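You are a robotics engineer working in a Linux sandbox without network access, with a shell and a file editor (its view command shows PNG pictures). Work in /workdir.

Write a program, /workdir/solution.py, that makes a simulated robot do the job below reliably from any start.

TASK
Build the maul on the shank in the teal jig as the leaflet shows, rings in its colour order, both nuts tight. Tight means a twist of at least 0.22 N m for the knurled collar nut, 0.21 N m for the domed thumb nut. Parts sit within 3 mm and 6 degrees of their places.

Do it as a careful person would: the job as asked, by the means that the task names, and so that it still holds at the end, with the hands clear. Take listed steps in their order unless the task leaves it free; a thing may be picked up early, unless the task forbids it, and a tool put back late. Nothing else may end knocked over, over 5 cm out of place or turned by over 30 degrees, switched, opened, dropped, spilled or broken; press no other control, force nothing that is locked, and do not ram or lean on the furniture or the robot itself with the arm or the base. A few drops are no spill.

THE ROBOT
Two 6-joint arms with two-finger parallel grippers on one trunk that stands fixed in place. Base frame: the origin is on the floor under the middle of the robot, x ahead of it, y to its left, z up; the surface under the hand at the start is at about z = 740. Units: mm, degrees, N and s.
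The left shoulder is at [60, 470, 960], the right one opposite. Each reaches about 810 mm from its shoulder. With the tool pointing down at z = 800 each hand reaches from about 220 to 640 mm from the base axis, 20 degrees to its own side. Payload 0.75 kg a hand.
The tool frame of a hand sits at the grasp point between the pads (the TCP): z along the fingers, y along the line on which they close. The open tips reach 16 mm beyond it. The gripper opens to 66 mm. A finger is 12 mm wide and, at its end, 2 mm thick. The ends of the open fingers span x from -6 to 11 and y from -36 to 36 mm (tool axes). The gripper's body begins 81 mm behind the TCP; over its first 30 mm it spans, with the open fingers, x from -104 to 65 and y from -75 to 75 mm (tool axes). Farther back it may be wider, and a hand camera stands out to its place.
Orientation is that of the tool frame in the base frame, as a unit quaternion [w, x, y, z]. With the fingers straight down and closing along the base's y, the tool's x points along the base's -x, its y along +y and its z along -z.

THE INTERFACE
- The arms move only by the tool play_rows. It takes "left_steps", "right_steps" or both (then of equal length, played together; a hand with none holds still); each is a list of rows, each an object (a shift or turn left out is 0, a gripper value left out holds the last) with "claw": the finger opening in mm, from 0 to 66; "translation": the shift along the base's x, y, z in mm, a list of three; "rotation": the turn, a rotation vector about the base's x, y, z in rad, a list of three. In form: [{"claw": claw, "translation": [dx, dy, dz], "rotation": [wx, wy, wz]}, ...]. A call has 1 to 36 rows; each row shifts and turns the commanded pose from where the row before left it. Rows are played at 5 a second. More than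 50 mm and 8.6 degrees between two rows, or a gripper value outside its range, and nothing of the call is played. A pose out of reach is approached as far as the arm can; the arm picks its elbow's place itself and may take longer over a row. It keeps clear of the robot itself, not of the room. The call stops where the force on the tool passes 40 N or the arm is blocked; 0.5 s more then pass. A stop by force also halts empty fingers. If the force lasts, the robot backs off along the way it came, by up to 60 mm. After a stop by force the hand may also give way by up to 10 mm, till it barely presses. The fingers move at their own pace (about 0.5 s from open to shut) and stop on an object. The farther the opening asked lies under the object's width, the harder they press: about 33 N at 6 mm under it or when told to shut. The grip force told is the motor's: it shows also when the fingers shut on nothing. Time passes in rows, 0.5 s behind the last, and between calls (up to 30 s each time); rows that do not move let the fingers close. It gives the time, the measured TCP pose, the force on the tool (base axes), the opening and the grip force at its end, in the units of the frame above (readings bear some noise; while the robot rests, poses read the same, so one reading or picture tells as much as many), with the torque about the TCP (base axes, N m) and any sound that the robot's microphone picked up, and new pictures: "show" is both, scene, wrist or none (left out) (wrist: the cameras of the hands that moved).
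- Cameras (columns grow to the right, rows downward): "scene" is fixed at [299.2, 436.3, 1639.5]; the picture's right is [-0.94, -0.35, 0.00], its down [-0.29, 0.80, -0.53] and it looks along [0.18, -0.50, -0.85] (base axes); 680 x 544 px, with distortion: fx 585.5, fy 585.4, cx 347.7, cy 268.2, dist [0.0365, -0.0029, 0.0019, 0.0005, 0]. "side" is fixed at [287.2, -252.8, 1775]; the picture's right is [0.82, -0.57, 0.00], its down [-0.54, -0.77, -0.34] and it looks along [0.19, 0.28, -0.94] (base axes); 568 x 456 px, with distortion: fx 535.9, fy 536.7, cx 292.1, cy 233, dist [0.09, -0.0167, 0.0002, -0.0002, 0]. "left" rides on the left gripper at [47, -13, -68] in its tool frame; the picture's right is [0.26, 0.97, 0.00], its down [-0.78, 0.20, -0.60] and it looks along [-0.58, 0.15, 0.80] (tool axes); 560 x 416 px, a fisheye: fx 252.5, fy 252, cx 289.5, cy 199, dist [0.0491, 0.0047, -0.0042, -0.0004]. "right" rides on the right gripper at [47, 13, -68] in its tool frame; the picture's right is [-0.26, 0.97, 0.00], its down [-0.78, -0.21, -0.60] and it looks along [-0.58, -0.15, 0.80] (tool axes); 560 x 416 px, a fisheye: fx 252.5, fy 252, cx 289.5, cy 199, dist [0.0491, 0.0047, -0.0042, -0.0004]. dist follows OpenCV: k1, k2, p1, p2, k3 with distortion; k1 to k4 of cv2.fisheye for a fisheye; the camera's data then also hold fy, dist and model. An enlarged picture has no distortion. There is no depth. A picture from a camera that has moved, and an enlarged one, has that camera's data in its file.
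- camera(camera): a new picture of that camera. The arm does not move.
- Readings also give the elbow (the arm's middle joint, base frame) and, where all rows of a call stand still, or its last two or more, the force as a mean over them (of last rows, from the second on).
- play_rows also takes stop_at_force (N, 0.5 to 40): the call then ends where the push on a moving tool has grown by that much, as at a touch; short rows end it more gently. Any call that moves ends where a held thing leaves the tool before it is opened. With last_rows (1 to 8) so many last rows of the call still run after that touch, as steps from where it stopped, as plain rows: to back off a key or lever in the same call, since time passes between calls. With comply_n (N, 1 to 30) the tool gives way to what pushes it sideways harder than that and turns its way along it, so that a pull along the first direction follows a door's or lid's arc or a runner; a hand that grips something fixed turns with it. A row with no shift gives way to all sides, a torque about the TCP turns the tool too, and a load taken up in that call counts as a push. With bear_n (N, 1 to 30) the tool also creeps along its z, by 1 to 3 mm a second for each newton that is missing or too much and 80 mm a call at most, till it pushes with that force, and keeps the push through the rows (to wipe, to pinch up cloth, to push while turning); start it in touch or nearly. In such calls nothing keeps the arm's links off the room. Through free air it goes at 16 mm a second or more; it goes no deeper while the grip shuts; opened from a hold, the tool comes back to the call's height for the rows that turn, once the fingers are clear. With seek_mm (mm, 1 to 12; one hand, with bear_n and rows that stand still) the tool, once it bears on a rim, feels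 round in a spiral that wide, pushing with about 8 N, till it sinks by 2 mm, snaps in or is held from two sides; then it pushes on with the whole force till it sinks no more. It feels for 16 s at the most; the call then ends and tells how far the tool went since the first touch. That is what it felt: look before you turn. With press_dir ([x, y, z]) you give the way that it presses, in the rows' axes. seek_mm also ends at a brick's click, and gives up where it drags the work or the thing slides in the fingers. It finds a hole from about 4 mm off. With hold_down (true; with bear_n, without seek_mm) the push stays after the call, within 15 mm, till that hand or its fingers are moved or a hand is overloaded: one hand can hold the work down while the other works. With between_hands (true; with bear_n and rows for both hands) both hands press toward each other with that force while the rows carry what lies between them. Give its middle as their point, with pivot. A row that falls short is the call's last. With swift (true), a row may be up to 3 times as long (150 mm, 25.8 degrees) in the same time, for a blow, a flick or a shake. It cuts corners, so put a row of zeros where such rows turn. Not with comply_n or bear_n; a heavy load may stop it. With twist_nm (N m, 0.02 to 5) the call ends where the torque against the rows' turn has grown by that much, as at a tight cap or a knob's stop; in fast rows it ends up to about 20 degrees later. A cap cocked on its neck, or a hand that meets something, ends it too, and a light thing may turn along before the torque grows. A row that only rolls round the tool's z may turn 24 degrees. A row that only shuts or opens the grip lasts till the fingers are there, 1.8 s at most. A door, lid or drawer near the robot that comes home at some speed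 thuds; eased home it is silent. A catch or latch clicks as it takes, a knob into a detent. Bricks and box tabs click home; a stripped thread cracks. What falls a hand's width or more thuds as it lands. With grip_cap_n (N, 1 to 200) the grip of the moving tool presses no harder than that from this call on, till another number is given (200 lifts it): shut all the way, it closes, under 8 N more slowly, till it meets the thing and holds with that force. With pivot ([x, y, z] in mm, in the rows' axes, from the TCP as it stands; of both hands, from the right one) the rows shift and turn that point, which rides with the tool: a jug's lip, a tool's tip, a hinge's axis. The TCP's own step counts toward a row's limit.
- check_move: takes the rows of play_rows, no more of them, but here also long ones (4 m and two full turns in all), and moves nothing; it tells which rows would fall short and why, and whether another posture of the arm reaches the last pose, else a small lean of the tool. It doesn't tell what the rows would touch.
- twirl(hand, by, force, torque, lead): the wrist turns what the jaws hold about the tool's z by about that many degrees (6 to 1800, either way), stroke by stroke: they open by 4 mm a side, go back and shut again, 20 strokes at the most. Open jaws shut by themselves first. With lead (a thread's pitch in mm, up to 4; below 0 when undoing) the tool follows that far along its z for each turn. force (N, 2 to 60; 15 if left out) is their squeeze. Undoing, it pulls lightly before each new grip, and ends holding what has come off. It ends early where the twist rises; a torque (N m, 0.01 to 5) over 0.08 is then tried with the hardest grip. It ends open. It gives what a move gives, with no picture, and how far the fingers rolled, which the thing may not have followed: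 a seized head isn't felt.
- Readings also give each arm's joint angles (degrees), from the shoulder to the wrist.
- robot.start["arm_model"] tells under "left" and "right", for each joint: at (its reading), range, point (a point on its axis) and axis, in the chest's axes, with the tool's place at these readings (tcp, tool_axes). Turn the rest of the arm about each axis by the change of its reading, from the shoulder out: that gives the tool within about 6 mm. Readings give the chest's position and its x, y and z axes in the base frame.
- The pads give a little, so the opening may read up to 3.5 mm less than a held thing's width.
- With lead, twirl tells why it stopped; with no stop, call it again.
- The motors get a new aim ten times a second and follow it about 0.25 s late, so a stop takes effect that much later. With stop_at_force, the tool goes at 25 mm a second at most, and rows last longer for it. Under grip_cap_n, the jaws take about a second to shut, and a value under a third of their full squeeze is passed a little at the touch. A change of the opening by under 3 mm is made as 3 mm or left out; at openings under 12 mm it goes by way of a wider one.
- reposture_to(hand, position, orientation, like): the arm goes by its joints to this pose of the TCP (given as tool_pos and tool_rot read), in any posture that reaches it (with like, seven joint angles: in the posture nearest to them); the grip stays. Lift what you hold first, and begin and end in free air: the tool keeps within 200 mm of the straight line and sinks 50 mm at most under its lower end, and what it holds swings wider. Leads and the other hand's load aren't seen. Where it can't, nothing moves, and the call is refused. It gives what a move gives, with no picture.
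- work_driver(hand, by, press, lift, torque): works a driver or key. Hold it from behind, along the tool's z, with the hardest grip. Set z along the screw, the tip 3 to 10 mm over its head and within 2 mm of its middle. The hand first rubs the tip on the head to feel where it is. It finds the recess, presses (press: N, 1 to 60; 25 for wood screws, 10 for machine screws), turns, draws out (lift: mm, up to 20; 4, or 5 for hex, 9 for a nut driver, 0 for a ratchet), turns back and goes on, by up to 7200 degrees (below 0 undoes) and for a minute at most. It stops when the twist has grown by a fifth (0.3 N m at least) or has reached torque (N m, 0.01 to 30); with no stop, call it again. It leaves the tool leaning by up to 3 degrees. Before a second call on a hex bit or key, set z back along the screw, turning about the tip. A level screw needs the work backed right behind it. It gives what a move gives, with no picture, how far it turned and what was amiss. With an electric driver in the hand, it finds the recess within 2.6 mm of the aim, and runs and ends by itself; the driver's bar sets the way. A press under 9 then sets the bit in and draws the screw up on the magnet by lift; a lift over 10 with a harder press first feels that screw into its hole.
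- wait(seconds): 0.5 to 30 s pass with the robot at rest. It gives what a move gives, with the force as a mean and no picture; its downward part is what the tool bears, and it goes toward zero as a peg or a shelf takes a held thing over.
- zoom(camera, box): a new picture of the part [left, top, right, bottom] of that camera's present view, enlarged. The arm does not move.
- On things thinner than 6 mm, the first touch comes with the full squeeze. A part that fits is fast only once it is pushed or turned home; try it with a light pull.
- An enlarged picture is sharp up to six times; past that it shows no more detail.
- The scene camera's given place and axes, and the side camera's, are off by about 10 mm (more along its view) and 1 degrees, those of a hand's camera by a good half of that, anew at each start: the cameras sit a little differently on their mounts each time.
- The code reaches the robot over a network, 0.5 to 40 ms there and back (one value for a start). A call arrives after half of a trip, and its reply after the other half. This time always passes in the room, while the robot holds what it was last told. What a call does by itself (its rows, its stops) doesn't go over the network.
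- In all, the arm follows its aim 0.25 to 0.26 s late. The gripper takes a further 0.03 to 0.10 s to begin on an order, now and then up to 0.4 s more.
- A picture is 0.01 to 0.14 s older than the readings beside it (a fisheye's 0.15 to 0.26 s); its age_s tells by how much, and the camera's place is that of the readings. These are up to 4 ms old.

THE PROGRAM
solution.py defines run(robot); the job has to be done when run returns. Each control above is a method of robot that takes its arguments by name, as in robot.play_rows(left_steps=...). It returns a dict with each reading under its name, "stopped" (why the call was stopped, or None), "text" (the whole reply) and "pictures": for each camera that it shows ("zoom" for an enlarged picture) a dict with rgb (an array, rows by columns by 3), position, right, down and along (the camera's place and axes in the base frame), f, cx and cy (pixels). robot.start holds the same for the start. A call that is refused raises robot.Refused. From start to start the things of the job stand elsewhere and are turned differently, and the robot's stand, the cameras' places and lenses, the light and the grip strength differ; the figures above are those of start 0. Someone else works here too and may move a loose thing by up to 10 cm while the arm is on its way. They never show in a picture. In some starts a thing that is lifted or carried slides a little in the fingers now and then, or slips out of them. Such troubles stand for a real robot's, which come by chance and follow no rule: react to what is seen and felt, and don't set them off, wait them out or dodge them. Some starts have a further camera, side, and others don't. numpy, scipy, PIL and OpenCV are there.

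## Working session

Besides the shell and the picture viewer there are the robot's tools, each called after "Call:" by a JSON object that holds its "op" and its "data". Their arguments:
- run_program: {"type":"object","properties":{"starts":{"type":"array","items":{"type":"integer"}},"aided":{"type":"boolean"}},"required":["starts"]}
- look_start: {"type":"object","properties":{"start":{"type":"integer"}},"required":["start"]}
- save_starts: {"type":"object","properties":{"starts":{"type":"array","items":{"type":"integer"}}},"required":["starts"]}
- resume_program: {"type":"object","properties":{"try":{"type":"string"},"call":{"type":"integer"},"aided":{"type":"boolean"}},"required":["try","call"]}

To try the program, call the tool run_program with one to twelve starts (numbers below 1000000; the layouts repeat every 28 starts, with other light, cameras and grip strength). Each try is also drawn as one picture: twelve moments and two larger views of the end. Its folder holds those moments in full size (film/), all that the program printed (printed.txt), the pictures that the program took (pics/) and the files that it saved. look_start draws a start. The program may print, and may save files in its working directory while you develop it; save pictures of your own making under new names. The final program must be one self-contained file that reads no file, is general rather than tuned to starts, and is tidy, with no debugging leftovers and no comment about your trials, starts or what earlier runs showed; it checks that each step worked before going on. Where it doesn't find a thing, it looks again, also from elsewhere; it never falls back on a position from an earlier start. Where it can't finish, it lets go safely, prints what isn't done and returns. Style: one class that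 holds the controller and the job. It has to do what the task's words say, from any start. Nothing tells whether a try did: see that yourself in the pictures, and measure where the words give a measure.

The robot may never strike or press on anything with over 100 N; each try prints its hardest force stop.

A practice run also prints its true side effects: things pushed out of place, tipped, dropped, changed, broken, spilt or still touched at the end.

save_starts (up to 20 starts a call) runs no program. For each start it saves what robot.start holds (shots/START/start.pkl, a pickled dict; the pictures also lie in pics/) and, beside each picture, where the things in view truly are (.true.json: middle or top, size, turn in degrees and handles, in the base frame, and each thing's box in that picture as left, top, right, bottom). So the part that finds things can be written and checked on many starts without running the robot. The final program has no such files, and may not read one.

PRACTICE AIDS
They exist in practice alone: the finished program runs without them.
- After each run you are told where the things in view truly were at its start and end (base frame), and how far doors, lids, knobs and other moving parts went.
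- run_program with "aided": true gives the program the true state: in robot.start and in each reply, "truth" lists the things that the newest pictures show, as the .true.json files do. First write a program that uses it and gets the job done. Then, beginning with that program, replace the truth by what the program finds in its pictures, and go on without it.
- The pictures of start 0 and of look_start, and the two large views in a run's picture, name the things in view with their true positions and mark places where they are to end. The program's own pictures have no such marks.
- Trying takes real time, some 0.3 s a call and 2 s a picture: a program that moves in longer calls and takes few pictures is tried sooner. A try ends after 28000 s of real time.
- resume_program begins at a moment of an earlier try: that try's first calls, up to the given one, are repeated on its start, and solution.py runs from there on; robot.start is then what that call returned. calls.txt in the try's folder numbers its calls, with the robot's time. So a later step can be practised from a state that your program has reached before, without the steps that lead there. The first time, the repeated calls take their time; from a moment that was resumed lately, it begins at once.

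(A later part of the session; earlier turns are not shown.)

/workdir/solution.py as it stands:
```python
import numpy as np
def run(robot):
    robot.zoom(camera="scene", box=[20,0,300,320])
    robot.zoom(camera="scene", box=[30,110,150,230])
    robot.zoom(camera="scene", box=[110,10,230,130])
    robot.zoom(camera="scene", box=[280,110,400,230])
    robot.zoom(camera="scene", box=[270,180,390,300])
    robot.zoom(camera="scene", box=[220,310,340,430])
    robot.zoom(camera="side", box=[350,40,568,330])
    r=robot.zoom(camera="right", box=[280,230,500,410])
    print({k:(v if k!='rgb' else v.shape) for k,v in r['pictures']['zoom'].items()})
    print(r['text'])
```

View /workdir/dev/m.png

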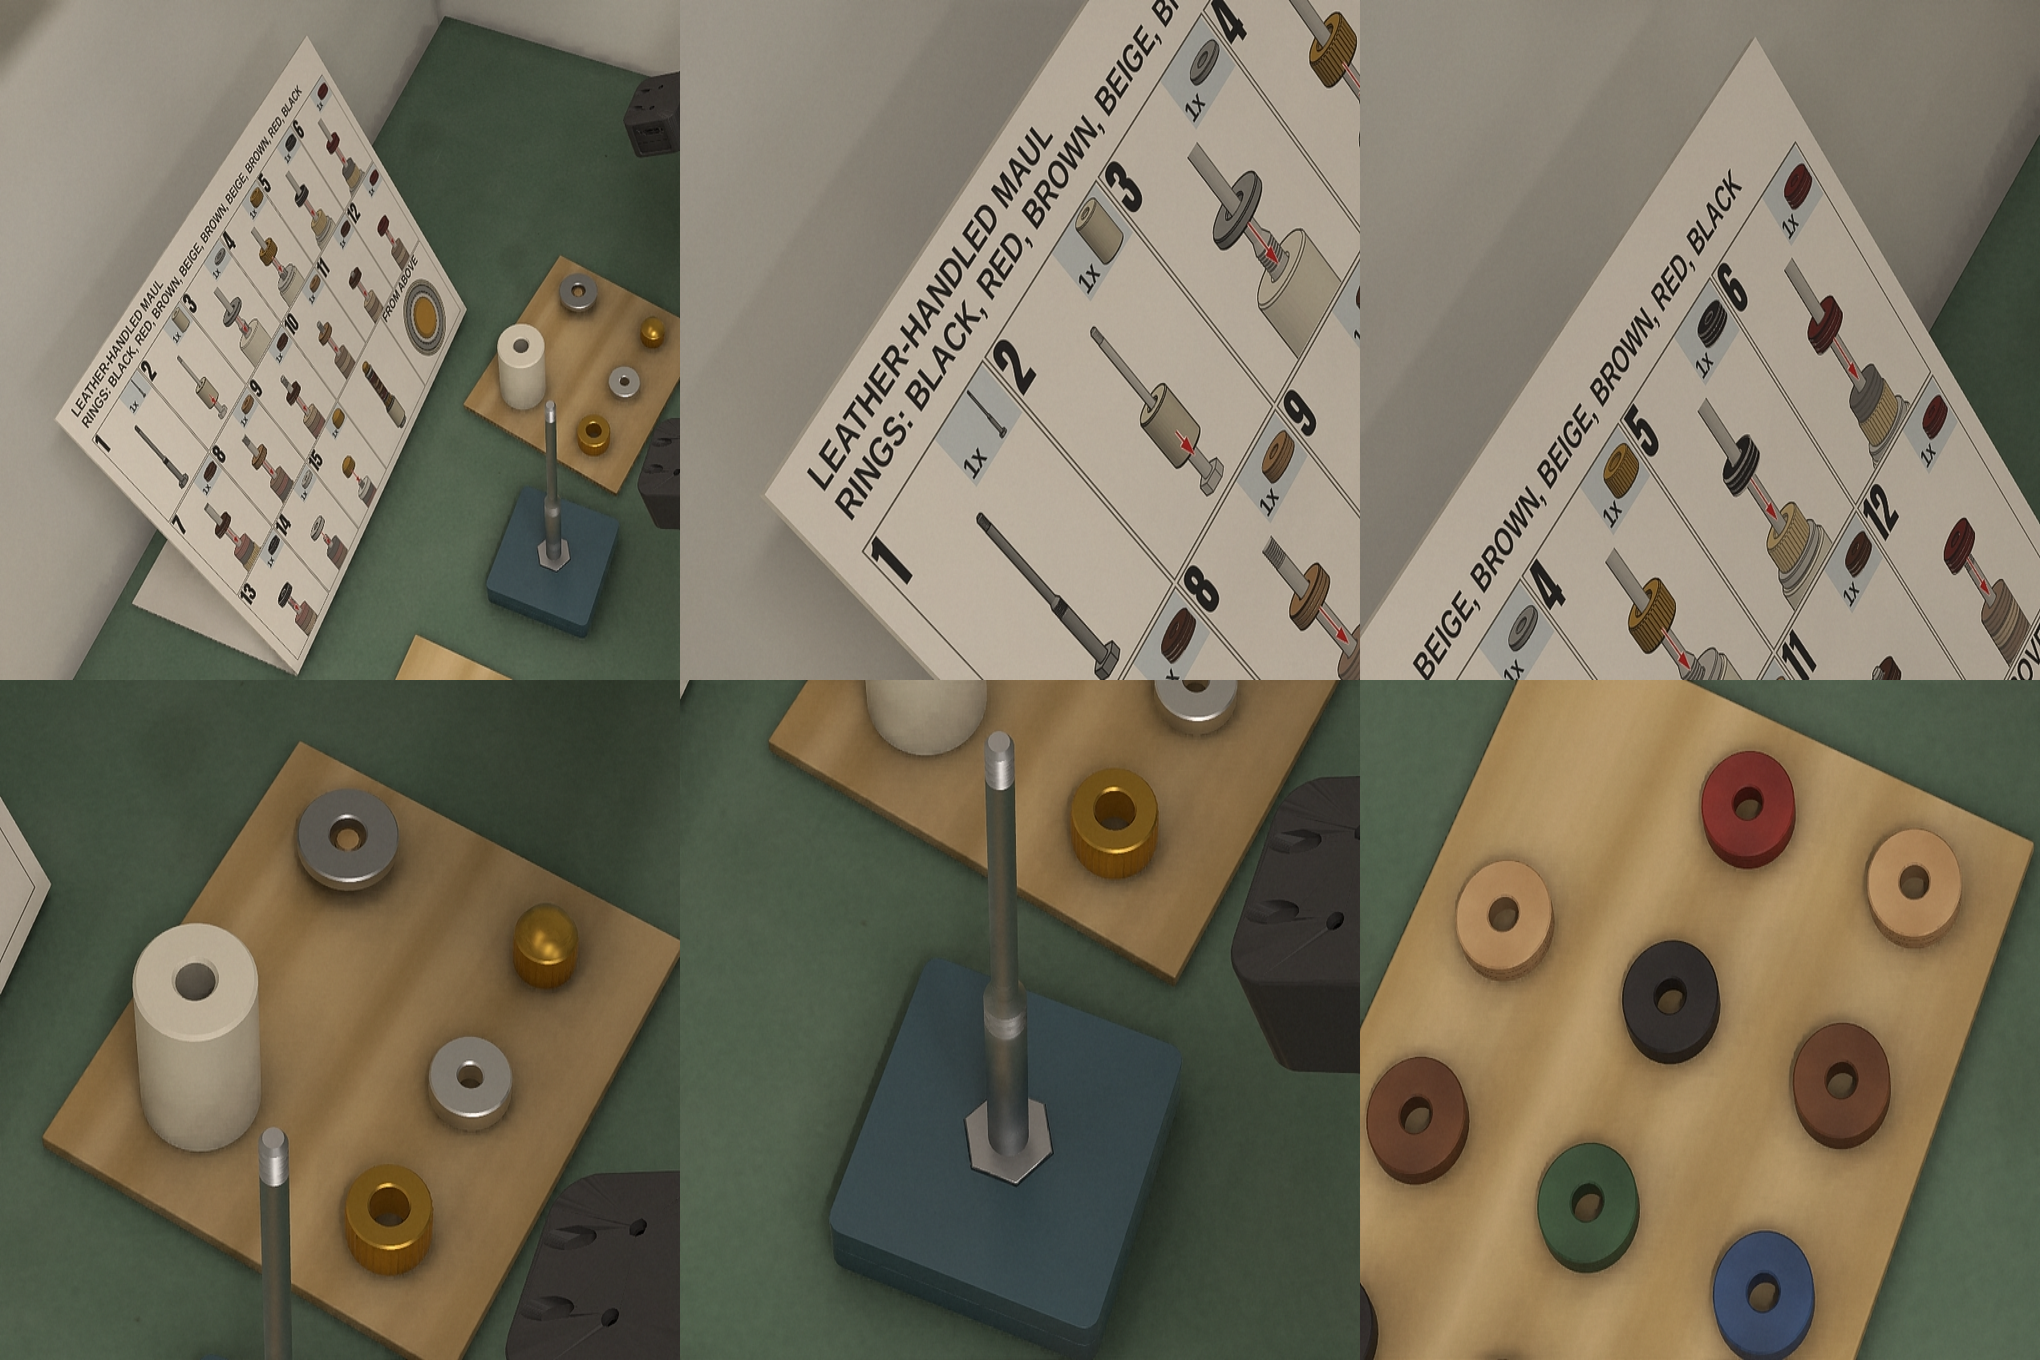

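```bash
cd /workdir; cat > dev/base.py <<'E'
import numpy as np, pickle, time
from scipy.spatial.transform import Rotation as Rot
np.set_printoptions(precision=2,suppress=True,linewidth=200)
def lean(az,tilt):
    a,t=np.radians([az,tilt])
    z=np.array([np.sin(t)*np.cos(a),np.sin(t)*np.sin(a),-np.cos(t)]); y=np.array([-np.sin(a),np.cos(a),0])
    return np.column_stack([np.cross(y,z),y,z])
class B:
    def __init__(s,robot):
        s.r=robot; s.last=robot.start; s.log=[]
        s.cmd={h:s.pose(h) for h in('left','right')}
    def pose(s,h):
        q=s.last[h+'_tool_rot']
        return np.array(s.last[h+'_tool_pos'],float),Rot.from_quat([q[1],q[2],q[3],q[0]]).as_matrix()
    def rec(s,tag,r):
        d={k:v for k,v in r.items() if k not in('text',)}
        d['tag']=tag; d['cmd']={h:(s.cmd[h][0].copy(),s.cmd[h][1].copy()) for h in s.cmd}
        if 'left_tool_pos' not in d:
            d.update({k:v for k,v in s.last.items() if k.startswith(('left_','right_'))})
        s.log.append(d)
    def go(s,h,p,R=None,claw=None,v=30,w=7,hold=2,tag='',quiet=False,**kw):
        p0,R0=s.cmd[h]; p=np.array(p,float); R=R0 if R is None else R
        rv=Rot.from_matrix(R@R0.T).as_rotvec()
        n=max(1,int(np.ceil(max(np.linalg.norm(p-p0)/v,np.degrees(np.linalg.norm(rv))/w))))
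        rows=[dict(translation=((p-p0)/n).tolist(),rotation=(rv/n).tolist()) for i in range(n)]+[dict(translation=[0,0,0]) for i in range(hold)]
        if claw is not None: rows[0]['claw']=claw
        while rows:
            s.last=s.r.play_rows(**{h+'_steps':rows[:36]},**kw); rows=rows[36:]
            if s.last['stopped']: print('STOP',s.last['stopped']); break
        s.cmd[h]=(p,R); s.rec(tag,s.last)
        if not quiet: s.show(h,tag)
    def show(s,h,tag=''):
        p,R=s.cmd[h]; pm,Rm=s.pose(h)
        print(tag,h[0],'t',s.last['time'],'cmd',p,'err',pm-p,np.degrees(Rot.from_matrix(Rm@R.T).as_rotvec()),'F',s.last[h+'_contact_force'],'T',s.last[h+'_torque'],'g',s.last[h+'_grip_width'],s.last[h+'_finger_force'])
    def pic(s,c,tag=''):
        r=s.r.camera(camera=c); s.rec(tag,r); return r
    def zoom(s,c,box,tag=''):
        r=s.r.zoom(camera=c,box=[int(b) for b in box]); r['cam']=c; s.rec(tag,r); return r
    def save(s):
        pickle.dump(dict(start=s.r.start,log=s.log),open('log.pkl','wb'))
E
cat > dev/e1.py <<'E'
def run(robot):
    b=B(robot); t0=time.time()
    b.go('right',[470,-118,990],lean(40,35),tag='A')
    print(b.last['text'])
    r=b.pic('right'); print(r['text'], list(r))
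    b.pic('scene')
    for i in range(3): b.go('right',[470,-118,990],tag='same')
    for ax in range(3):
        for d in [1]*6+[-1]*12+[1]*6:
            p=b.cmd['right'][0].copy(); p[ax]+=d
            b.go('right',p,hold=0,quiet=True); print(ax,d,b.pose('right')[0],b.last['right_joint angles'],b.last['right_contact_force'])
    b.go('left',[430,20,990],lean(-50,55),tag='L'); b.pic('left'); b.pic('scene');b.pic('side')
    b.go('left',[480,160,850],lean(-35,30),tag='L'); b.pic('left')
    b.go('left',[520,140,790],lean(-35,30),tag='L'); b.pic('left')
    print(time.time()-t0)
    b.save()
E
cat dev/base.py dev/e1.py > solution.py
```

```text
(no output)
```

Call:
{"op": "run_program", "data": {"starts": [0], "aided": true}}

```text
start 0: the program ran to its end; ended at 65 s after 86 calls; force stops 0; side effects: none; picture: runs/004_start0/film.png
truly, at the start (base frame, mm): maul head middle [616.0, -247.0, 776.0], turned 80.0 degrees; steel head washer middle [594.0, -373.0, 757.0], turned 80.0 degrees; black leather ring middle [528.0, 132.0, 751.0], turned 88.0 degrees; red leather ring middle [468.0, 265.0, 751.0], turned 88.0 degrees; brown leather ring middle [597.0, 194.0, 751.0], turned 88.0 degrees; beige leather ring middle [460.0, 70.0, 751.0], turned 88.0 degrees; brown leather ring middle [534.0, 262.0, 751.0], turned 88.0 degrees; beige leather ring middle [594.0, 130.0, 751.0], turned 88.0 degrees; brown leather ring middle [462.0, 135.0, 751.0], turned 88.0 degrees; red leather ring middle [525.0, 67.0, 751.0], turned 88.0 degrees; black leather ring middle [600.0, 259.0, 751.0], turned 88.0 degrees; pommel ring middle [507.0, -289.0, 750.0], turned 80.0 degrees; knurled collar nut middle [519.0, -218.0, 754.0], turned 80.0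 degrees; domed thumb nut middle [495.0, -358.0, 756.0], turned 80.0 degrees; maul shank middle [515.0, -80.0, 856.0], turned -90.0 degrees; maul jig middle [515.0, -80.0, 752.0], turned -90.0 degrees
truly, at the end (base frame, mm): maul head middle [616.0, -247.0, 776.0], turned 80.0 degrees; steel head washer middle [594.0, -373.0, 757.0], turned 80.0 degrees; black leather ring middle [528.0, 132.0, 751.0], turned 88.0 degrees; red leather ring middle [468.0, 265.0, 751.0], turned 88.0 degrees; brown leather ring middle [597.0, 194.0, 751.0], turned 88.0 degrees; beige leather ring middle [460.0, 70.0, 751.0], turned 88.0 degrees; brown leather ring middle [534.0, 262.0, 751.0], turned 88.0 degrees; beige leather ring middle [594.0, 130.0, 751.0], turned 88.0 degrees; brown leather ring middle [462.0, 135.0, 751.0], turned 88.0 degrees; red leather ring middle [525.0, 67.0, 751.0], turned 88.0 degrees; black leather ring middle [600.0, 259.0, 751.0], turned 88.0 degrees; pommel ring middle [507.0, -289.0, 750.0], turned 80.0 degrees; knurled collar nut middle [519.0, -218.0, 754.0], turned 80.0 degrees; domed thumb nut middle [495.0, -358.0, 756.0], turned 80.0 degrees; leather ring board middle [530.0, 165.0, 743.0], turned -92.0 degrees; green leather ring middle [531.0, 197.0, 751.0], turned 88.0 degrees
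, 0.7, 39.5, -0.3] [-1.7, -2.7, -2.2]
2 1 [ 468.3 -121.1  981. ] [40.3, 15.6, 0.0, 91.0, 0.7, 39.5, -0.3] [-2.4, -0.8, -3.1]
2 1 [ 468.4 -121.3  981.7] [40.3, 15.6, 0.0, 90.9, 0.7, 39.7, -0.3] [-2.8, -2.0, -3.5]
2 1 [ 468.8 -120.5  983.3] [40.3, 15.6, 0.0, 90.6, 0.7, 39.9, -0.3] [-2.3, -3.1, -3.0]
2 1 [ 468.7 -120.6  984.1] [40.3, 15.6, 0.0, 90.4, 0.7, 40.1, -0.2] [-0.7, -2.6, -3.1]
2 1 [ 468.6 -120.6  984.3] [40.3, 15.6, 0.0, 90.4, 0.7, 40.2, -0.2] [-2.8, -2.7, -3.1]
2 1 [ 468.7 -120.8  984.8] [40.3, 15.6, 0.0, 90.2, 0.7, 40.5, -0.2] [-1.8, -1.8, -3.4]
2 -1 [ 468.8 -120.7  985.1] [40.3, 15.6, 0.0, 90.2, 0.7, 40.5, -0.2] [-1.2, -1.7, -2.4]
2 -1 [ 468.9 -120.5  985.3] [40.4, 15.6, 0.0, 90.2, 0.7, 40.4, -0.2] [0.0, -1.6, -0.5]
2 -1 [ 469.1 -120.3  985.6] [40.4, 15.6, 0.0, 90.2, 0.7, 40.3, -0.2] [0.1, -1.5, -0.5]
2 -1 [ 469.6 -119.9  986.4] [40.4, 15.6, 0.0, 90.2, 0.7, 40.1, -0.2] [2.9, 1.9, 0.6]
2 -1 [ 469.9 -119.7  986.7] [40.4, 15.6, 0.0, 90.2, 0.7, 39.9, -0.2] [2.1, -0.4, 1.1]
2 -1 [ 470.3 -119.2  986.9] [40.4, 15.6, 0.0, 90.2, 0.7, 39.7, -0.2] [2.5, 2.2, 0.8]
2 -1 [ 470.7 -118.9  987.2] [40.4, 15.6, 0.0, 90.2, 0.7, 39.5, -0.2] [2.3, 1.0, 1.8]
2 -1 [ 470.6 -118.9  986.6] [40.4, 15.6, 0.0, 90.3, 0.7, 39.4, -0.2] [3.0, 2.0, 2.3]
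2 -1 [ 470.5 -119.   985.8] [40.4, 15.6, 0.0, 90.5, 0.7, 39.3, -0.2] [2.6, 2.3, 2.0]
2 -1 [ 470.9 -118.7  986. ] [40.4, 15.6, 0.0, 90.5, 0.7, 39.1, -0.2] [2.6, 1.2, 2.2]
2 -1 [ 470.8 -118.7  985.8] [40.4, 15.6, 0.0, 90.5, 0.7, 39.0, -0.2] [1.4, 0.8, 1.5]
2 -1 [ 470.5 -118.7  985.2] [40.4, 15.6, 0.0, 90.7, 0.7, 38.8, -0.2] [1.0, 1.8, 2.0]
2 1 [ 470.5 -118.7  985.1] [40.4, 15.6, 0.0, 90.7, 0.7, 38.8, -0.2] [-0.1, -0.6, 0.3]
2 1 [ 470.4 -118.7  984.9] [40.4, 15.6, 0.0, 90.7, 0.7, 38.8, -0.2] [1.9, 1.5, 0.9]
2 1 [ 470.2 -119.1  984.4] [40.4, 15.6, 0.0, 90.7, 0.7, 39.0, -0.2] [-0.2, -0.7, 0.0]
2 1 [ 469.9 -119.3  984.1] [40.4, 15.6, 0.0, 90.7, 0.7, 39.1, -0.2] [-0.1, -1.0, -0.7]
2 1 [ 469.3 -119.7  983.8] [40.4, 15.6, 0.0, 90.7, 0.7, 39.3, -0.2] [-2.3, -1.7, -1.7]
2 1 [ 469.3 -119.7  983.9] [40.4, 15.6, 0.0, 90.7, 0.7, 39.4, -0.2] [-1.7, -0.9, -1.7]
L l t 60.6 cmd [430.  20. 990.] err [-0.7  0.4  3.1] [-0.1   0.67 -0.78] F [-0.8, -0.9, 3.5] T [0.14, 0.07, -0.05] g 65.9 0.0
L l t 63.0 cmd [480. 160. 850.] err [-2.8  1.   3.1] [-0.59  0.51 -0.5 ] F [-1.8, 1.7, 2.0] T [-0.12, -0.15, -0.01] g 65.9 0.1
L l t 64.6 cmd [520. 140. 790.] err [-7.8  3.9 -1.7] [ 0.01  1.31 -0.42] F [-5.2, 3.7, 1.0] T [0.12, 0.1, -0.04] g 65.9 0.0
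40.33915376663208
```

```bash
cd /workdir; head -95 runs/004_start0/printed.txt | cut -c1-400; ls runs/004_start0/pics; cat > dev/mont.py <<'E'
import cv2,numpy as np,sys,glob
def mont(ims,cols=3,w=None,out='/workdir/dev/m.png',labels=None):
    H=max(i.shape[0] for i in ims); W=max(i.shape[1] for i in ims)
    t=[]
    for k,i in enumerate(ims):
        c=np.zeros((H,W,3),np.uint8); c[:i.shape[0],:i.shape[1]]=i
        if w: c=cv2.resize(c,(w,int(H*w/W)),interpolation=cv2.INTER_AREA)
        if labels: cv2.putText(c,str(labels[k]),(3,14),0,0.5,(0,255,255),1)
        t.append(c)
    while len(t)%cols: t.append(t[0]*0)
    cv2.imwrite(out,np.vstack([np.hstack(t[i:i+cols]) for i in range(0,len(t),cols)]))
if __name__=='__main__':
    fs=sys.argv[3:]
    mont([cv2.imread(f) for f in fs],int(sys.argv[1]),int(sys.argv[2]) or None,labels=[f.split('/')[-1][:-4] for f in fs])
E
python3 dev/mont.py 3 0 $(ls runs/004_start0/pics/*.png | grep -v 000_ | grep -v side)
```

```text
A r t 2.5 cmd [ 470. -118.  990.] err [-0.9 -0.1  2.9] [0.6  0.13 0.42] F [0.2, 0.9, 1.3] T [0.05, -0.04, -0.03] g 65.9 0.0
time: 2.5
left_tool_pos: [270.3, 99.9, 1068.4]
left_tool_rot: [-0.005, 0.002, 1.0, 0.006]
left_contact_force: [-1.9, 1.6, -1.9]
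left_mean force: [-1.07, 1.98, -1.54]
left_torque: [-0.11, -0.13, 0.03]
left_grip_width: 65.9
left_finger_force: 0.0
left_joint angles: [60.3, 14.1, 0.0, 69.9, 0.2, 97.0, 60.1]
left_elbow: [124.9, 356.9, 1237.2]
right_tool_pos: [469.1, -118.1, 992.9]
right_tool_rot: [0.283, -0.328, 0.895, 0.109]
right_contact_force: [0.2, 0.9, 1.3]
right_mean force: [0.41, 0.4, 1.91]
right_torque: [0.05, -0.04, -0.03]
right_grip_width: 65.9
right_finger_force: 0.0
right_joint angles: [40.6, 14.9, 0.0, 90.2, 0.4, 39.6, 0.1]
right_elbow: [161.8, -382.0, 1235.0]
right joints allow a turn about the tool's z of: [170.0, -170.0]
chest position: [-0.0, 0.1, 960.2]
chest axes: [[1.0, 0.0, 0.0], [0.0, 1.0, 0.0], [0.0, 0.0, 1.0]]
taken ['stopped', 'text', 'taken', 'truth', 'pictures']
same r t 3.7 cmd [ 470. -118.  990.] err [-0.9 -0.2  2.6] [0.6  0.13 0.42] F [0.3, -0.9, 1.3] T [0.07, -0.01, -0.03] g 65.9 0.0
same r t 4.8 cmd [ 470. -118.  990.] err [-0.8 -0.2  2.4] [0.46 0.19 0.4 ] F [-0.6, -0.4, 1.9] T [0.04, -0.01, 0.0] g 65.9 0.1
same r t 6.0 cmd [ 470. -118.  990.] err [-0.9 -0.3  2.1] [0.46 0.19 0.4 ] F [0.2, -0.4, 1.4] T [0.06, -0.01, 0.01] g 65.9 0.0
0 1 [ 469.1 -118.3  991.5] [40.6, 15.1, 0.0, 90.3, 0.4, 39.6, 0.1] [-2.2, -0.6, 0.6]
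0 1 [ 469.  -118.2  989.9] [40.6, 15.2, 0.0, 90.3, 0.4, 39.6, 0.1] [-3.2, -3.2, 0.6]
0 1 [ 469.6 -118.8  987.9] [40.5, 15.4, 0.0, 90.3, 0.6, 39.6, -0.4] [-4.3, -3.0, -0.9]
0 1 [ 470.6 -118.9  986.6] [40.4, 15.6, 0.0, 90.2, 0.8, 39.7, -0.5] [-5.9, -4.4, -1.2]
0 1 [ 471.1 -118.8  987.4] [40.3, 15.7, 0.0, 90.0, 0.8, 39.8, -0.6] [-5.7, -4.8, -2.1]
0 1 [ 472.  -118.5  986.8] [40.2, 15.8, 0.0, 89.8, 0.9, 39.8, -0.7] [-5.7, -4.2, -1.1]
0 -1 [ 472.1 -118.4  986.9] [40.2, 15.9, 0.0, 89.8, 0.9, 39.8, -0.7] [-5.2, -3.8, -0.9]
0 -1 [ 472.2 -118.4  987. ] [40.2, 15.9, 0.0, 89.7, 0.9, 39.8, -0.7] [-2.2, -2.4, 0.3]
0 -1 [ 472.2 -118.4  987. ] [40.2, 15.9, 0.0, 89.7, 0.9, 39.8, -0.6] [0.4, 0.2, 0.8]
0 -1 [ 472.2 -118.4  987. ] [40.2, 15.9, 0.0, 89.7, 0.9, 39.8, -0.6] [1.1, 1.7, 1.3]
0 -1 [ 472.2 -118.4  986.9] [40.3, 15.9, 0.0, 89.8, 0.8, 39.8, -0.3] [4.0, 2.2, 1.2]
0 -1 [ 471.4 -118.9  985.3] [40.3, 15.9, 0.0, 90.0, 0.7, 39.7, -0.3] [3.9, 3.2, 1.8]
0 -1 [ 470.3 -119.1  984.1] [40.4, 15.9, 0.0, 90.2, 0.7, 39.7, -0.2] [4.4, 4.0, 0.4]
0 -1 [ 469.7 -119.4  982.7] [40.4, 15.8, 0.0, 90.5, 0.6, 39.6, -0.1] [5.6, 3.8, 0.5]
0 -1 [ 468.3 -118.2  982.5] [40.6, 15.8, 0.0, 90.5, 0.5, 39.6, 0.1] [5.6, 4.2, 0.2]
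0 -1 [ 467.3 -118.3  981.3] [40.7, 15.8, 0.0, 90.7, 0.4, 39.5, 0.3] [5.2, 5.0, 1.2]
0 -1 [ 466.6 -118.4  980.4] [40.8, 15.8, 0.0, 90.9, 0.4, 39.5, 0.4] [6.6, 4.9, 0.6]
0 -1 [ 465.4 -118.2  979.1] [40.9, 15.8, 0.0, 91.1, 0.3, 39.4, 0.6] [6.9, 6.2, 0.8]
0 1 [ 465.4 -118.2  979.1] [40.9, 15.8, 0.0, 91.1, 0.3, 39.4, 0.6] [4.5, 3.2, -0.3]
0 1 [ 465.3 -118.2  979.2] [40.9, 15.8, 0.0, 91.2, 0.3, 39.4, 0.6] [1.7, 2.0, -0.4]
0 1 [ 465.3 -118.2  979.4] [40.9, 15.7, 0.0, 91.1, 0.3, 39.4, 0.3] [0.5, 0.4, -1.5]
0 1 [ 465.3 -118.1  979.6] [40.9, 15.7, 0.0, 91.1, 0.3, 39.4, 0.3] [-2.3, -1.2, -2.9]
0 1 [ 465.4 -118.1  979.9] [40.9, 15.7, 0.0, 91.1, 0.3, 39.4, 0.3] [-1.5, -1.2, -2.6]
0 1 [ 466.8 -119.   980.6] [40.7, 15.7, 0.0, 91.0, 0.5, 39.5, -0.1] [-2.7, -1.4, -1.7]
1 1 [ 467.4 -118.3  982.3] [40.7, 15.7, 0.0, 90.7, 0.5, 39.6, -0.1] [-3.1, -2.5, -2.2]
1 1 [ 467.5 -118.2  982.7] [40.7, 15.7, 0.0, 90.7, 0.5, 39.6, 0.0] [-2.6, -3.3, -3.1]
1 1 [ 468.1 -118.   983.9] [40.7, 15.7, 0.0, 90.5, 0.5, 39.6, 0.2] [-4.3, -3.7, -1.4]
1 1 [ 468.1 -117.2  984.9] [40.8, 15.7, 0.0, 90.3, 0.4, 39.6, 0.4] [-4.0, -4.6, -1.3]
1 1 [ 468.1 -117.1  985.1] [40.8, 15.7, 0.0, 90.3, 0.4, 39.6, 0.4] [-3.1, -3.7, -1.9]
1 1 [ 468.3 -115.6  986.6] [40.9, 15.7, 0.0, 90.1, 0.3, 39.7, 0.5] [-5.2, -5.0, -2.4]
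1 -1 [ 468.4 -115.5  986.7] [40.9, 15.7, 0.0, 90.0, 0.3, 39.7, 0.5] [-4.4, -5.1, -1.5]
1 -1 [ 468.4 -115.4  986.8] [40.9, 15.7, 0.0, 90.0, 0.3, 39.7, 0.5] [-3.4, -3.3, -2.0]
1 -1 [ 468.5 -115.4  986.9] [40.9, 15.8, 0.0, 90.0, 0.3, 39.7, 0.5] [-3.0, -2.6, -0.8]
1 -1 [ 468.5 -115.4  986.9] [40.9, 15.8, 0.0, 90.0, 0.3, 39.7, 0.4] [-0.2, 0.5, -0.5]
1 -1 [ 468.4 -115.3  986.9] [40.9, 15.8, 0.0, 90.0, 0.4, 39.8, 0.2] [1.3, 1.5, 0.5]
1 -1 [ 469.3 -116.3  986.6] [40.7, 15.8, 0.0, 90.0, 0.5, 39.7, 0.0] [2.2, 2.0, 1.2]
1 -1 [ 469.4 -117.2  985.7] [40.6, 15.8, 0.0, 90.1, 0.6, 39.6, -0.2] [3.0, 3.8, 0.9]
1 -1 [ 469.7 -118.1  985. ] [40.5, 15.7, 0.0, 90.3, 0.7, 39.6, -0.3] [2.8, 2.4, 1.0]
1 -1 [ 470.1 -119.1  984.7] [40.4, 15.7, 0.0, 90.3, 0.8, 39.6, -0.5] [4.8, 3.2, 1.4]
1 -1 [ 469.5 -120.4  982.7] [40.3, 15.7, 0.0, 90.6, 0.8, 39.6, -0.6] [5.2, 4.3, 1.7]
1 -1 [ 469.7 -121.   982.1] [40.2, 15.7, 0.0, 90.8, 0.9, 39.4, -0.8] [4.5, 5.0, 0.9]
1 -1 [ 469.2 -122.4  980.2] [40.1, 15.7, 0.0, 91.1, 1.0, 39.4, -0.9] [6.1, 4.4, -0.3]
1 1 [ 469.2 -122.4  980.2] [40.1, 15.7, 0.0, 91.1, 1.0, 39.4, -0.9] [4.6, 3.0, 0.6]
1 1 [ 469.1 -122.5  980.3] [40.1, 15.7, 0.0, 91.1, 1.0, 39.4, -0.9] [1.0, 1.4, -1.6]
1 1 [ 469.1 -122.5  980.4] [40.1, 15.7, 0.0, 91.1, 1.0, 39.4, -0.9] [1.8, 1.7, -1.1]
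1 1 [ 469.2 -122.4  980.6] [40.1, 15.6, 0.0, 91.1, 1.0, 39.4, -0.7] [-1.0, -1.3, -2.5]
1 1 [ 469.2 -122.5  980.7] [40.1, 15.6, 0.0, 91.1, 0.9, 39.4, -0.5] [-1.8, -2.8, -2.8]
1 1 [ 468.4 -121.3  980.8] [40.3, 15.6, 0.0, 91.0, 0.7, 39.5, -0.3] [-1.7, -2.7, -2.2]
2 1 [ 468.3 -121.1  981. ] [40.3, 15.6, 0.0, 91.0, 0.7, 39.5, -0.3] [-2.4, -0.8, -3.1]
2 1 [ 468.4 -121.3  981.7] [40.3, 15.6, 0.0, 90.9, 0.7, 39.7, -0.3] [-2.8, -2.0, -3.5]
2 1 [ 468.8 -120.5  983.3] [40.3, 15.6, 0.0, 90.6, 0.7, 39.9, -0.3] [-2.3, -3.1, -3.0]
2 1 [ 468.7 -120.6  984.1] [40.3, 15.6, 0.0, 90.4, 0.7, 40.1, -0.2] [-0.7, -2.6, -3.1]
2 1 [ 468.6 -120.6  984.3] [40.3, 15.6, 0.0, 90.4, 0.7, 40.2, -0.2] [-2.8, -2.7, -3.1]
2 1 [ 468.7 -120.8  984.8] [40.3, 15.6, 0.0, 90.2, 0.7, 40.5, -0.2] [-1.8, -1.8, -3.4]
2 -1 [ 468.8 -120.7  985.1] [40.3, 15.6, 0.0, 90.2, 0.7, 40.5, -0.2] [-1.2, -1.7, -2.4]
2 -1 [ 468.9 -120.5  985.3] [40.4, 15.6, 0.0, 90.2, 0.7, 40.4, -0.2] [0.0, -1.6, -0.5]
2 -1 [ 469.1 -120.3  985.6] [40.4, 15.6, 0.0, 90.2, 0.7, 40.3, -0.2] [0.1, -1.5, -0.5]
2 -1 [ 469.6 -119.9  986.4] [40.4, 15.6, 0.0, 90.2, 0.7, 40.1, -0.2] [2.9, 1.9, 0.6]
2 -1 [ 469.9 -119.7  986.7] [40.4, 15.6, 0.0, 90.2, 0.7, 39.9, -0.2] [2.1, -0.4, 1.1]
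2 -1 [ 470.3 -119.2  986.9] [40.4, 15.6, 0.0, 90.2, 0.7, 39.7, -0.2] [2.5, 2.2, 0.8]
2 -1 [ 470.7 -118.9  987.2] [40.4, 15.6, 0.0, 90.2, 0.7, 39.5, -0.2] [2.3, 1.0, 1.8]
2 -1 [ 470.6 -118.9  986.6] [40.4, 15.6, 0.0, 90.3, 0.7, 39.4, -0.2] [3.0, 2.0, 2.3]
2 -1 [ 470.5 -119.   985.8] [40.4, 15.6, 0.0, 90.5, 0.7, 39.3, -0.2] [2.6, 2.3, 2.0]
2 -1 [ 470.9 -118.7  986. ] [40.4, 15.6, 0.0, 90.5, 0.7, 39.1, -0.2] [2.6, 1.2, 2.2]
2 -1 [ 470.8 -118.7  985.8] [40.4, 15.6, 0.0, 90.5, 0.7, 39.0, -0.2] [1.4, 0.8, 1.5]
2 -1 [ 470.5 -118.7  985.2] [40.4, 15.6, 0.0, 90.7, 0.7, 38.8, -0.2] [1.0, 1.8, 2.0]
2 1 [ 470.5 -118.7  985.1] [40.4, 15.6, 0.0, 90.7, 0.7, 38.8, -0.2] [-0.1, -0.6, 0.3]
2 1 [ 470.4 -118.7  984.9] [40.4, 15.6, 0.0, 90.7, 0.7, 38.8, -0.2] [1.9, 1.5, 0.9]
000_left.json
000_left.png
000_right.json
000_right.png
000_scene.json
000_scene.png
000_side.json
000_side.png
002_right.json
002_right.png
003_scene.json
003_scene.png
091_left.json
091_left.png
092_scene.json
092_scene.png
093_side.json
093_side.png
095_left.json
095_left.png
097_left.json
097_left.png
```

View /workdir/dev/m.png

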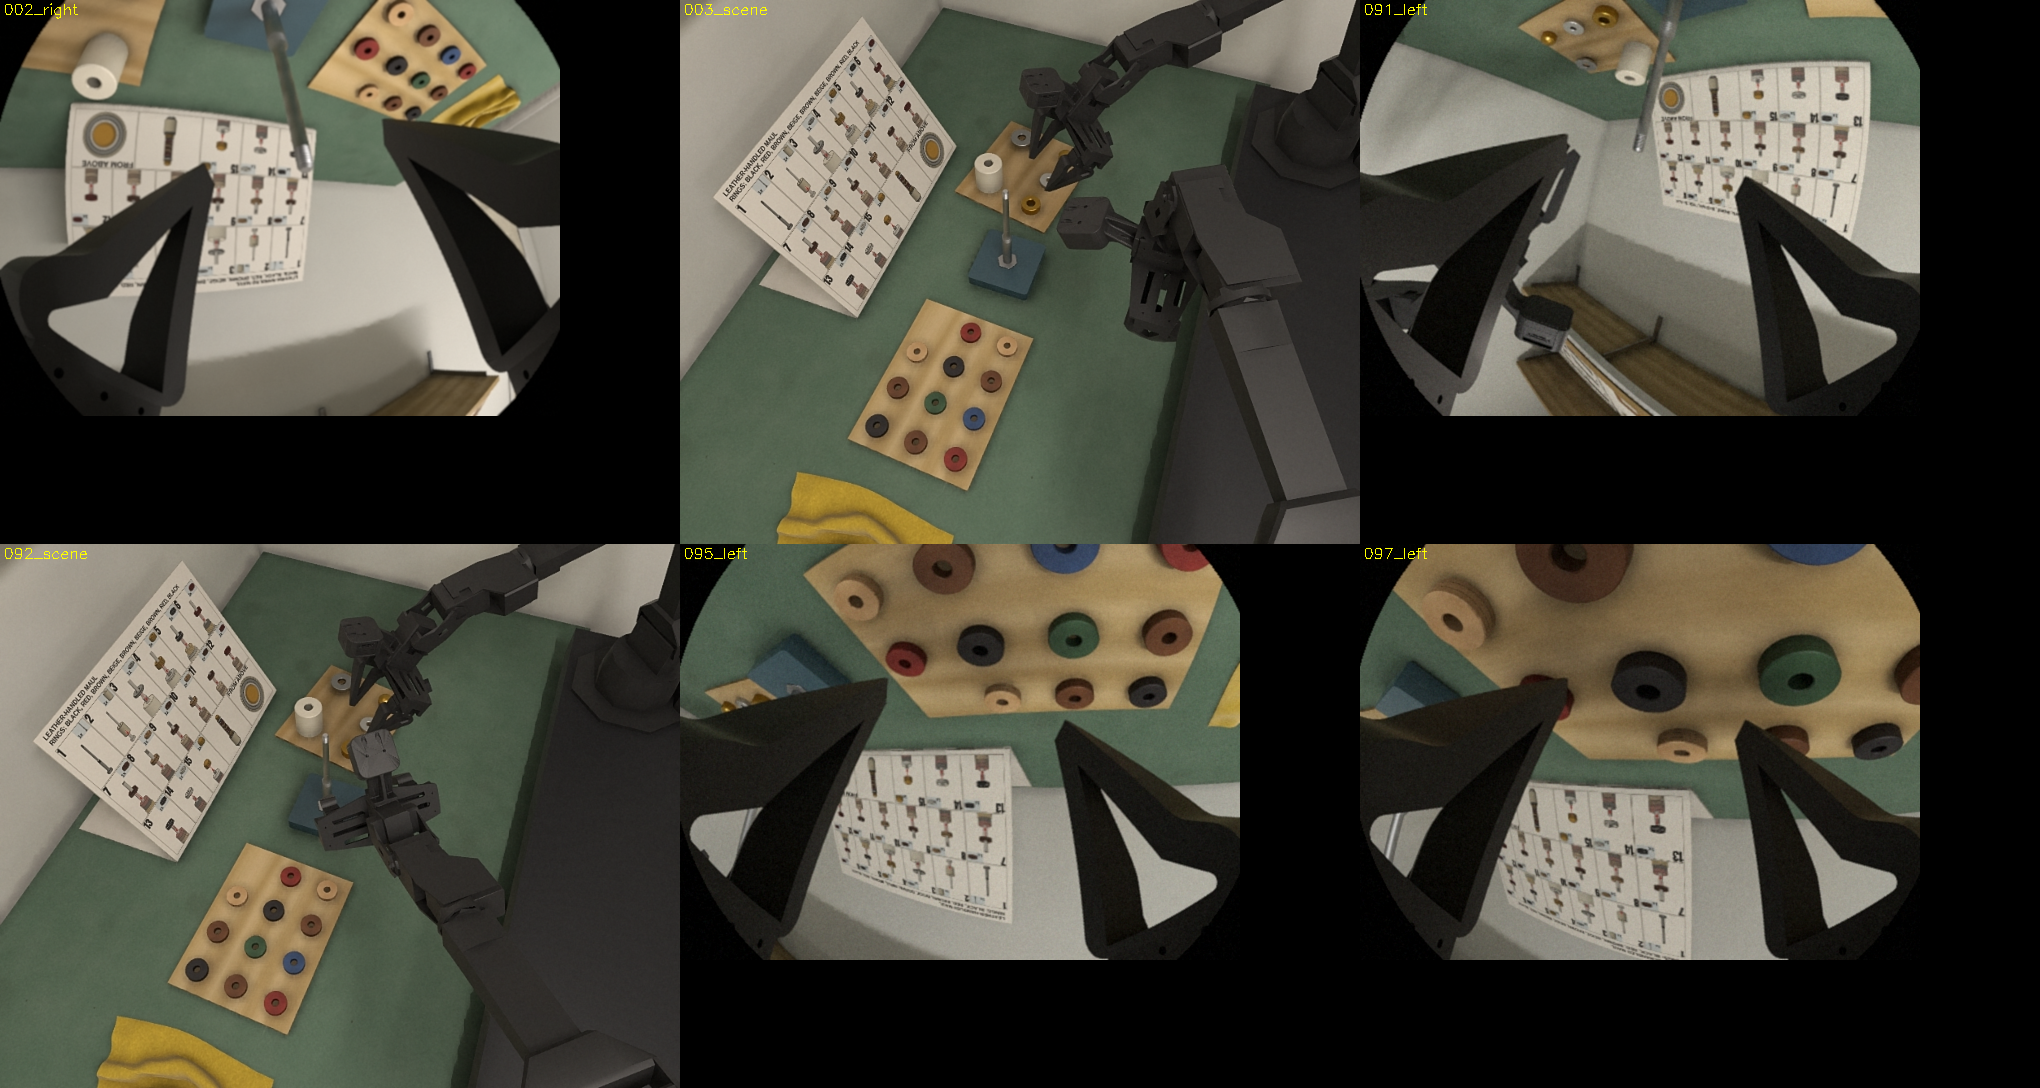

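```bash
cd /workdir; cat > dev/kin.py <<'E'
import numpy as np
from scipy.spatial.transform import Rotation as Rot
USED=[0,1,3,4,5,6]
def rotm(v):
    a=np.linalg.norm(v)
    if a<1e-12: return np.eye(3)
    k=v/a; K=np.array([[0,-k[2],k[1]],[k[2],0,-k[0]],[-k[1],k[0],0]])
    return np.eye(3)+np.sin(a)*K+(1-np.cos(a))*K@K
class Kin:
    def __init__(s,start,h):
        m=start['arm_model'][h]; o=np.array([0,0,960.])
        s.at=np.radians(m['at'])[USED]; s.pt=np.array(m['point'])[USED]+o; s.ax=np.array(m['axis'])[USED]; s.ax/=np.linalg.norm(s.ax,axis=1)[:,None]
        s.tcp=np.array(m['tcp'])+o; s.R=Rot.from_matrix(np.array(m['tool_axes']).T).as_matrix(); s.h=h
        s.range=np.radians(m['range'])[USED]
    def fk(s,q,jac=False):
        R=np.eye(3); t=np.zeros(3); A=[];P=[]
        for i in range(6):
            A.append(R@s.ax[i]); P.append(R@s.pt[i]+t)
            r=rotm(s.ax[i]*(q[i]-s.at[i])); t=t+R@(s.pt[i]-r@s.pt[i]); R=R@r
        p=R@s.tcp+t
        if not jac: return p,R@s.R
        A=np.array(A);P=np.array(P); s.P=P; s.A=A
        return p,R@s.R,np.vstack([np.cross(A,p-P).T,A.T])
    def ik(s,p,R,q):
        q=np.array(q,float)
        for i in range(100):
            pp,RR,J=s.fk(q,True); e=np.r_[p-pp,200*Rot.from_matrix(R@RR.T).as_rotvec()]; J[3:]*=200
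            d=np.linalg.solve(J.T@J+np.eye(6)*1,J.T@e); q+=d*min(1,0.2/(abs(d).max()+1e-12))
            if abs(d).max()<1e-7: break
        return q
    def read(s,d):
        q=d[s.h+'_tool_rot']
        return np.array(d[s.h+'_tool_pos'],float),Rot.from_quat([q[1],q[2],q[3],q[0]]).as_matrix(),np.radians(d[s.h+'_joint angles'])[USED]
    def joints(s,d):
        p,R,q=s.read(d); pp,RR,J=s.fk(q,True)
        W=np.r_[[1/0.06]*3,[1/0.0006]*3]
        e=np.r_[p-pp,Rot.from_matrix(R@RR.T).as_rotvec()]*W; J=J*W[:,None]
        return q+np.linalg.solve(J.T@J+np.eye(6)/0.0005**2,J.T@e)
E
cat > dev/a1.py <<'E'
import pickle,sys; sys.path.insert(0,'dev')
from kin import *
np.set_printoptions(precision=2,suppress=True,linewidth=200)
D=pickle.load(open('runs/004_start0/log.pkl','rb'))
K={h:Kin(D['start'],h) for h in('left','right')}
for h in K:
    p,R,q=K[h].read(D['start']); print(np.degrees(Rot.from_matrix(R@K[h].R.T).as_rotvec()),np.degrees(Rot.from_matrix(R@K[h].R).as_rotvec()))
Q=[];C=[]
for d in D['log']:
    if 'time' not in d: continue
    h='left' if d['tag']=='L' else 'right'; k=K[h]
    p,R,q=k.read(d); pp,RR=k.fk(q)
    qq=k.joints(d); qc=k.ik(*d['cmd'][h],q)
    if d['tag']: print(d['tag'],pp-p,np.degrees(Rot.from_matrix(R@RR.T).as_rotvec()),np.degrees(qq-q),np.degrees(qq-qc))
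    if h=='right': Q.append(qq);C.append(qc)
Q=np.degrees(Q);C=np.degrees(C)
try:
    import matplotlib; print('mpl ok')
except Exception as e: print(e)
import cv2
def plot(series,W=600,H=300):
    im=np.full((H,W,3),255,np.uint8); lo=min(s.min() for s in series); hi=max(s.max() for s in series)
    for s,c in zip(series,[(255,0,0),(0,0,255),(0,150,0)]):
        cv2.polylines(im,[np.c_[np.linspace(5,W-5,len(s)),H-10-(s-lo)/(hi-lo+1e-9)*(H-20)].astype(np.int32)],False,c,1,cv2.LINE_AA)
    cv2.putText(im,f'{lo:.2f}..{hi:.2f}',(400,15),0,0.5,(0,0,0)); return im
from mont import mont
mont([plot([C[:,j],Q[:,j]]) for j in range(6)],2)
E
python3 dev/a1.py
```

```text
[-0.03 -0.05  0.05] [-0.03  0.96  0.05]
[-0.02 -0.02 -0.02] [-0.02  1.4  -0.03]
A [0.15 0.05 0.53] [0.02 0.08 0.05] [ 0.    0.03  0.03  0.02  0.01 -0.01] [-0.22 -0.4   0.12  1.16 -0.   -1.1 ]
same [ 0.2   0.18 -0.12] [0.09 0.01 0.05] [-0.   -0.04  0.03  0.02  0.01 -0.01] [-0.22 -0.37  0.13  1.15  0.   -1.1 ]
same [-0.23 -0.09 -0.62] [ 0.01 -0.    0.03] [-0.01 -0.03 -0.05 -0.    0.   -0.01] [-0.23 -0.36  0.14  1.13 -0.01 -1.1 ]
same [-0.13  0.01 -0.32] [ 0.01 -0.    0.03] [-0.01 -0.02 -0.02 -0.    0.   -0.01] [-0.23 -0.35  0.17  1.13 -0.01 -1.1 ]
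L [ 0.11 -0.12 -0.1 ] [-0.08 -0.05 -0.06] [ 0.   -0.03  0.03 -0.   -0.01 -0.01] [-0.4  -0.3  -0.44  6.46  1.16 -6.53]
L [ 0.23  0.29 -0.13] [-0.02  0.03  0.06] [ 0.03 -0.02  0.    0.03  0.01  0.03] [-0.34 -0.77  0.59  2.91  0.2  -3.07]
L [-0.05 -0.41  0.19] [0.05 0.   0.14] [-0.04  0.01  0.02  0.01  0.01  0.03] [-0.24 -0.79  1.56  3.06  0.31 -3.11]
No module named 'matplotlib'
```

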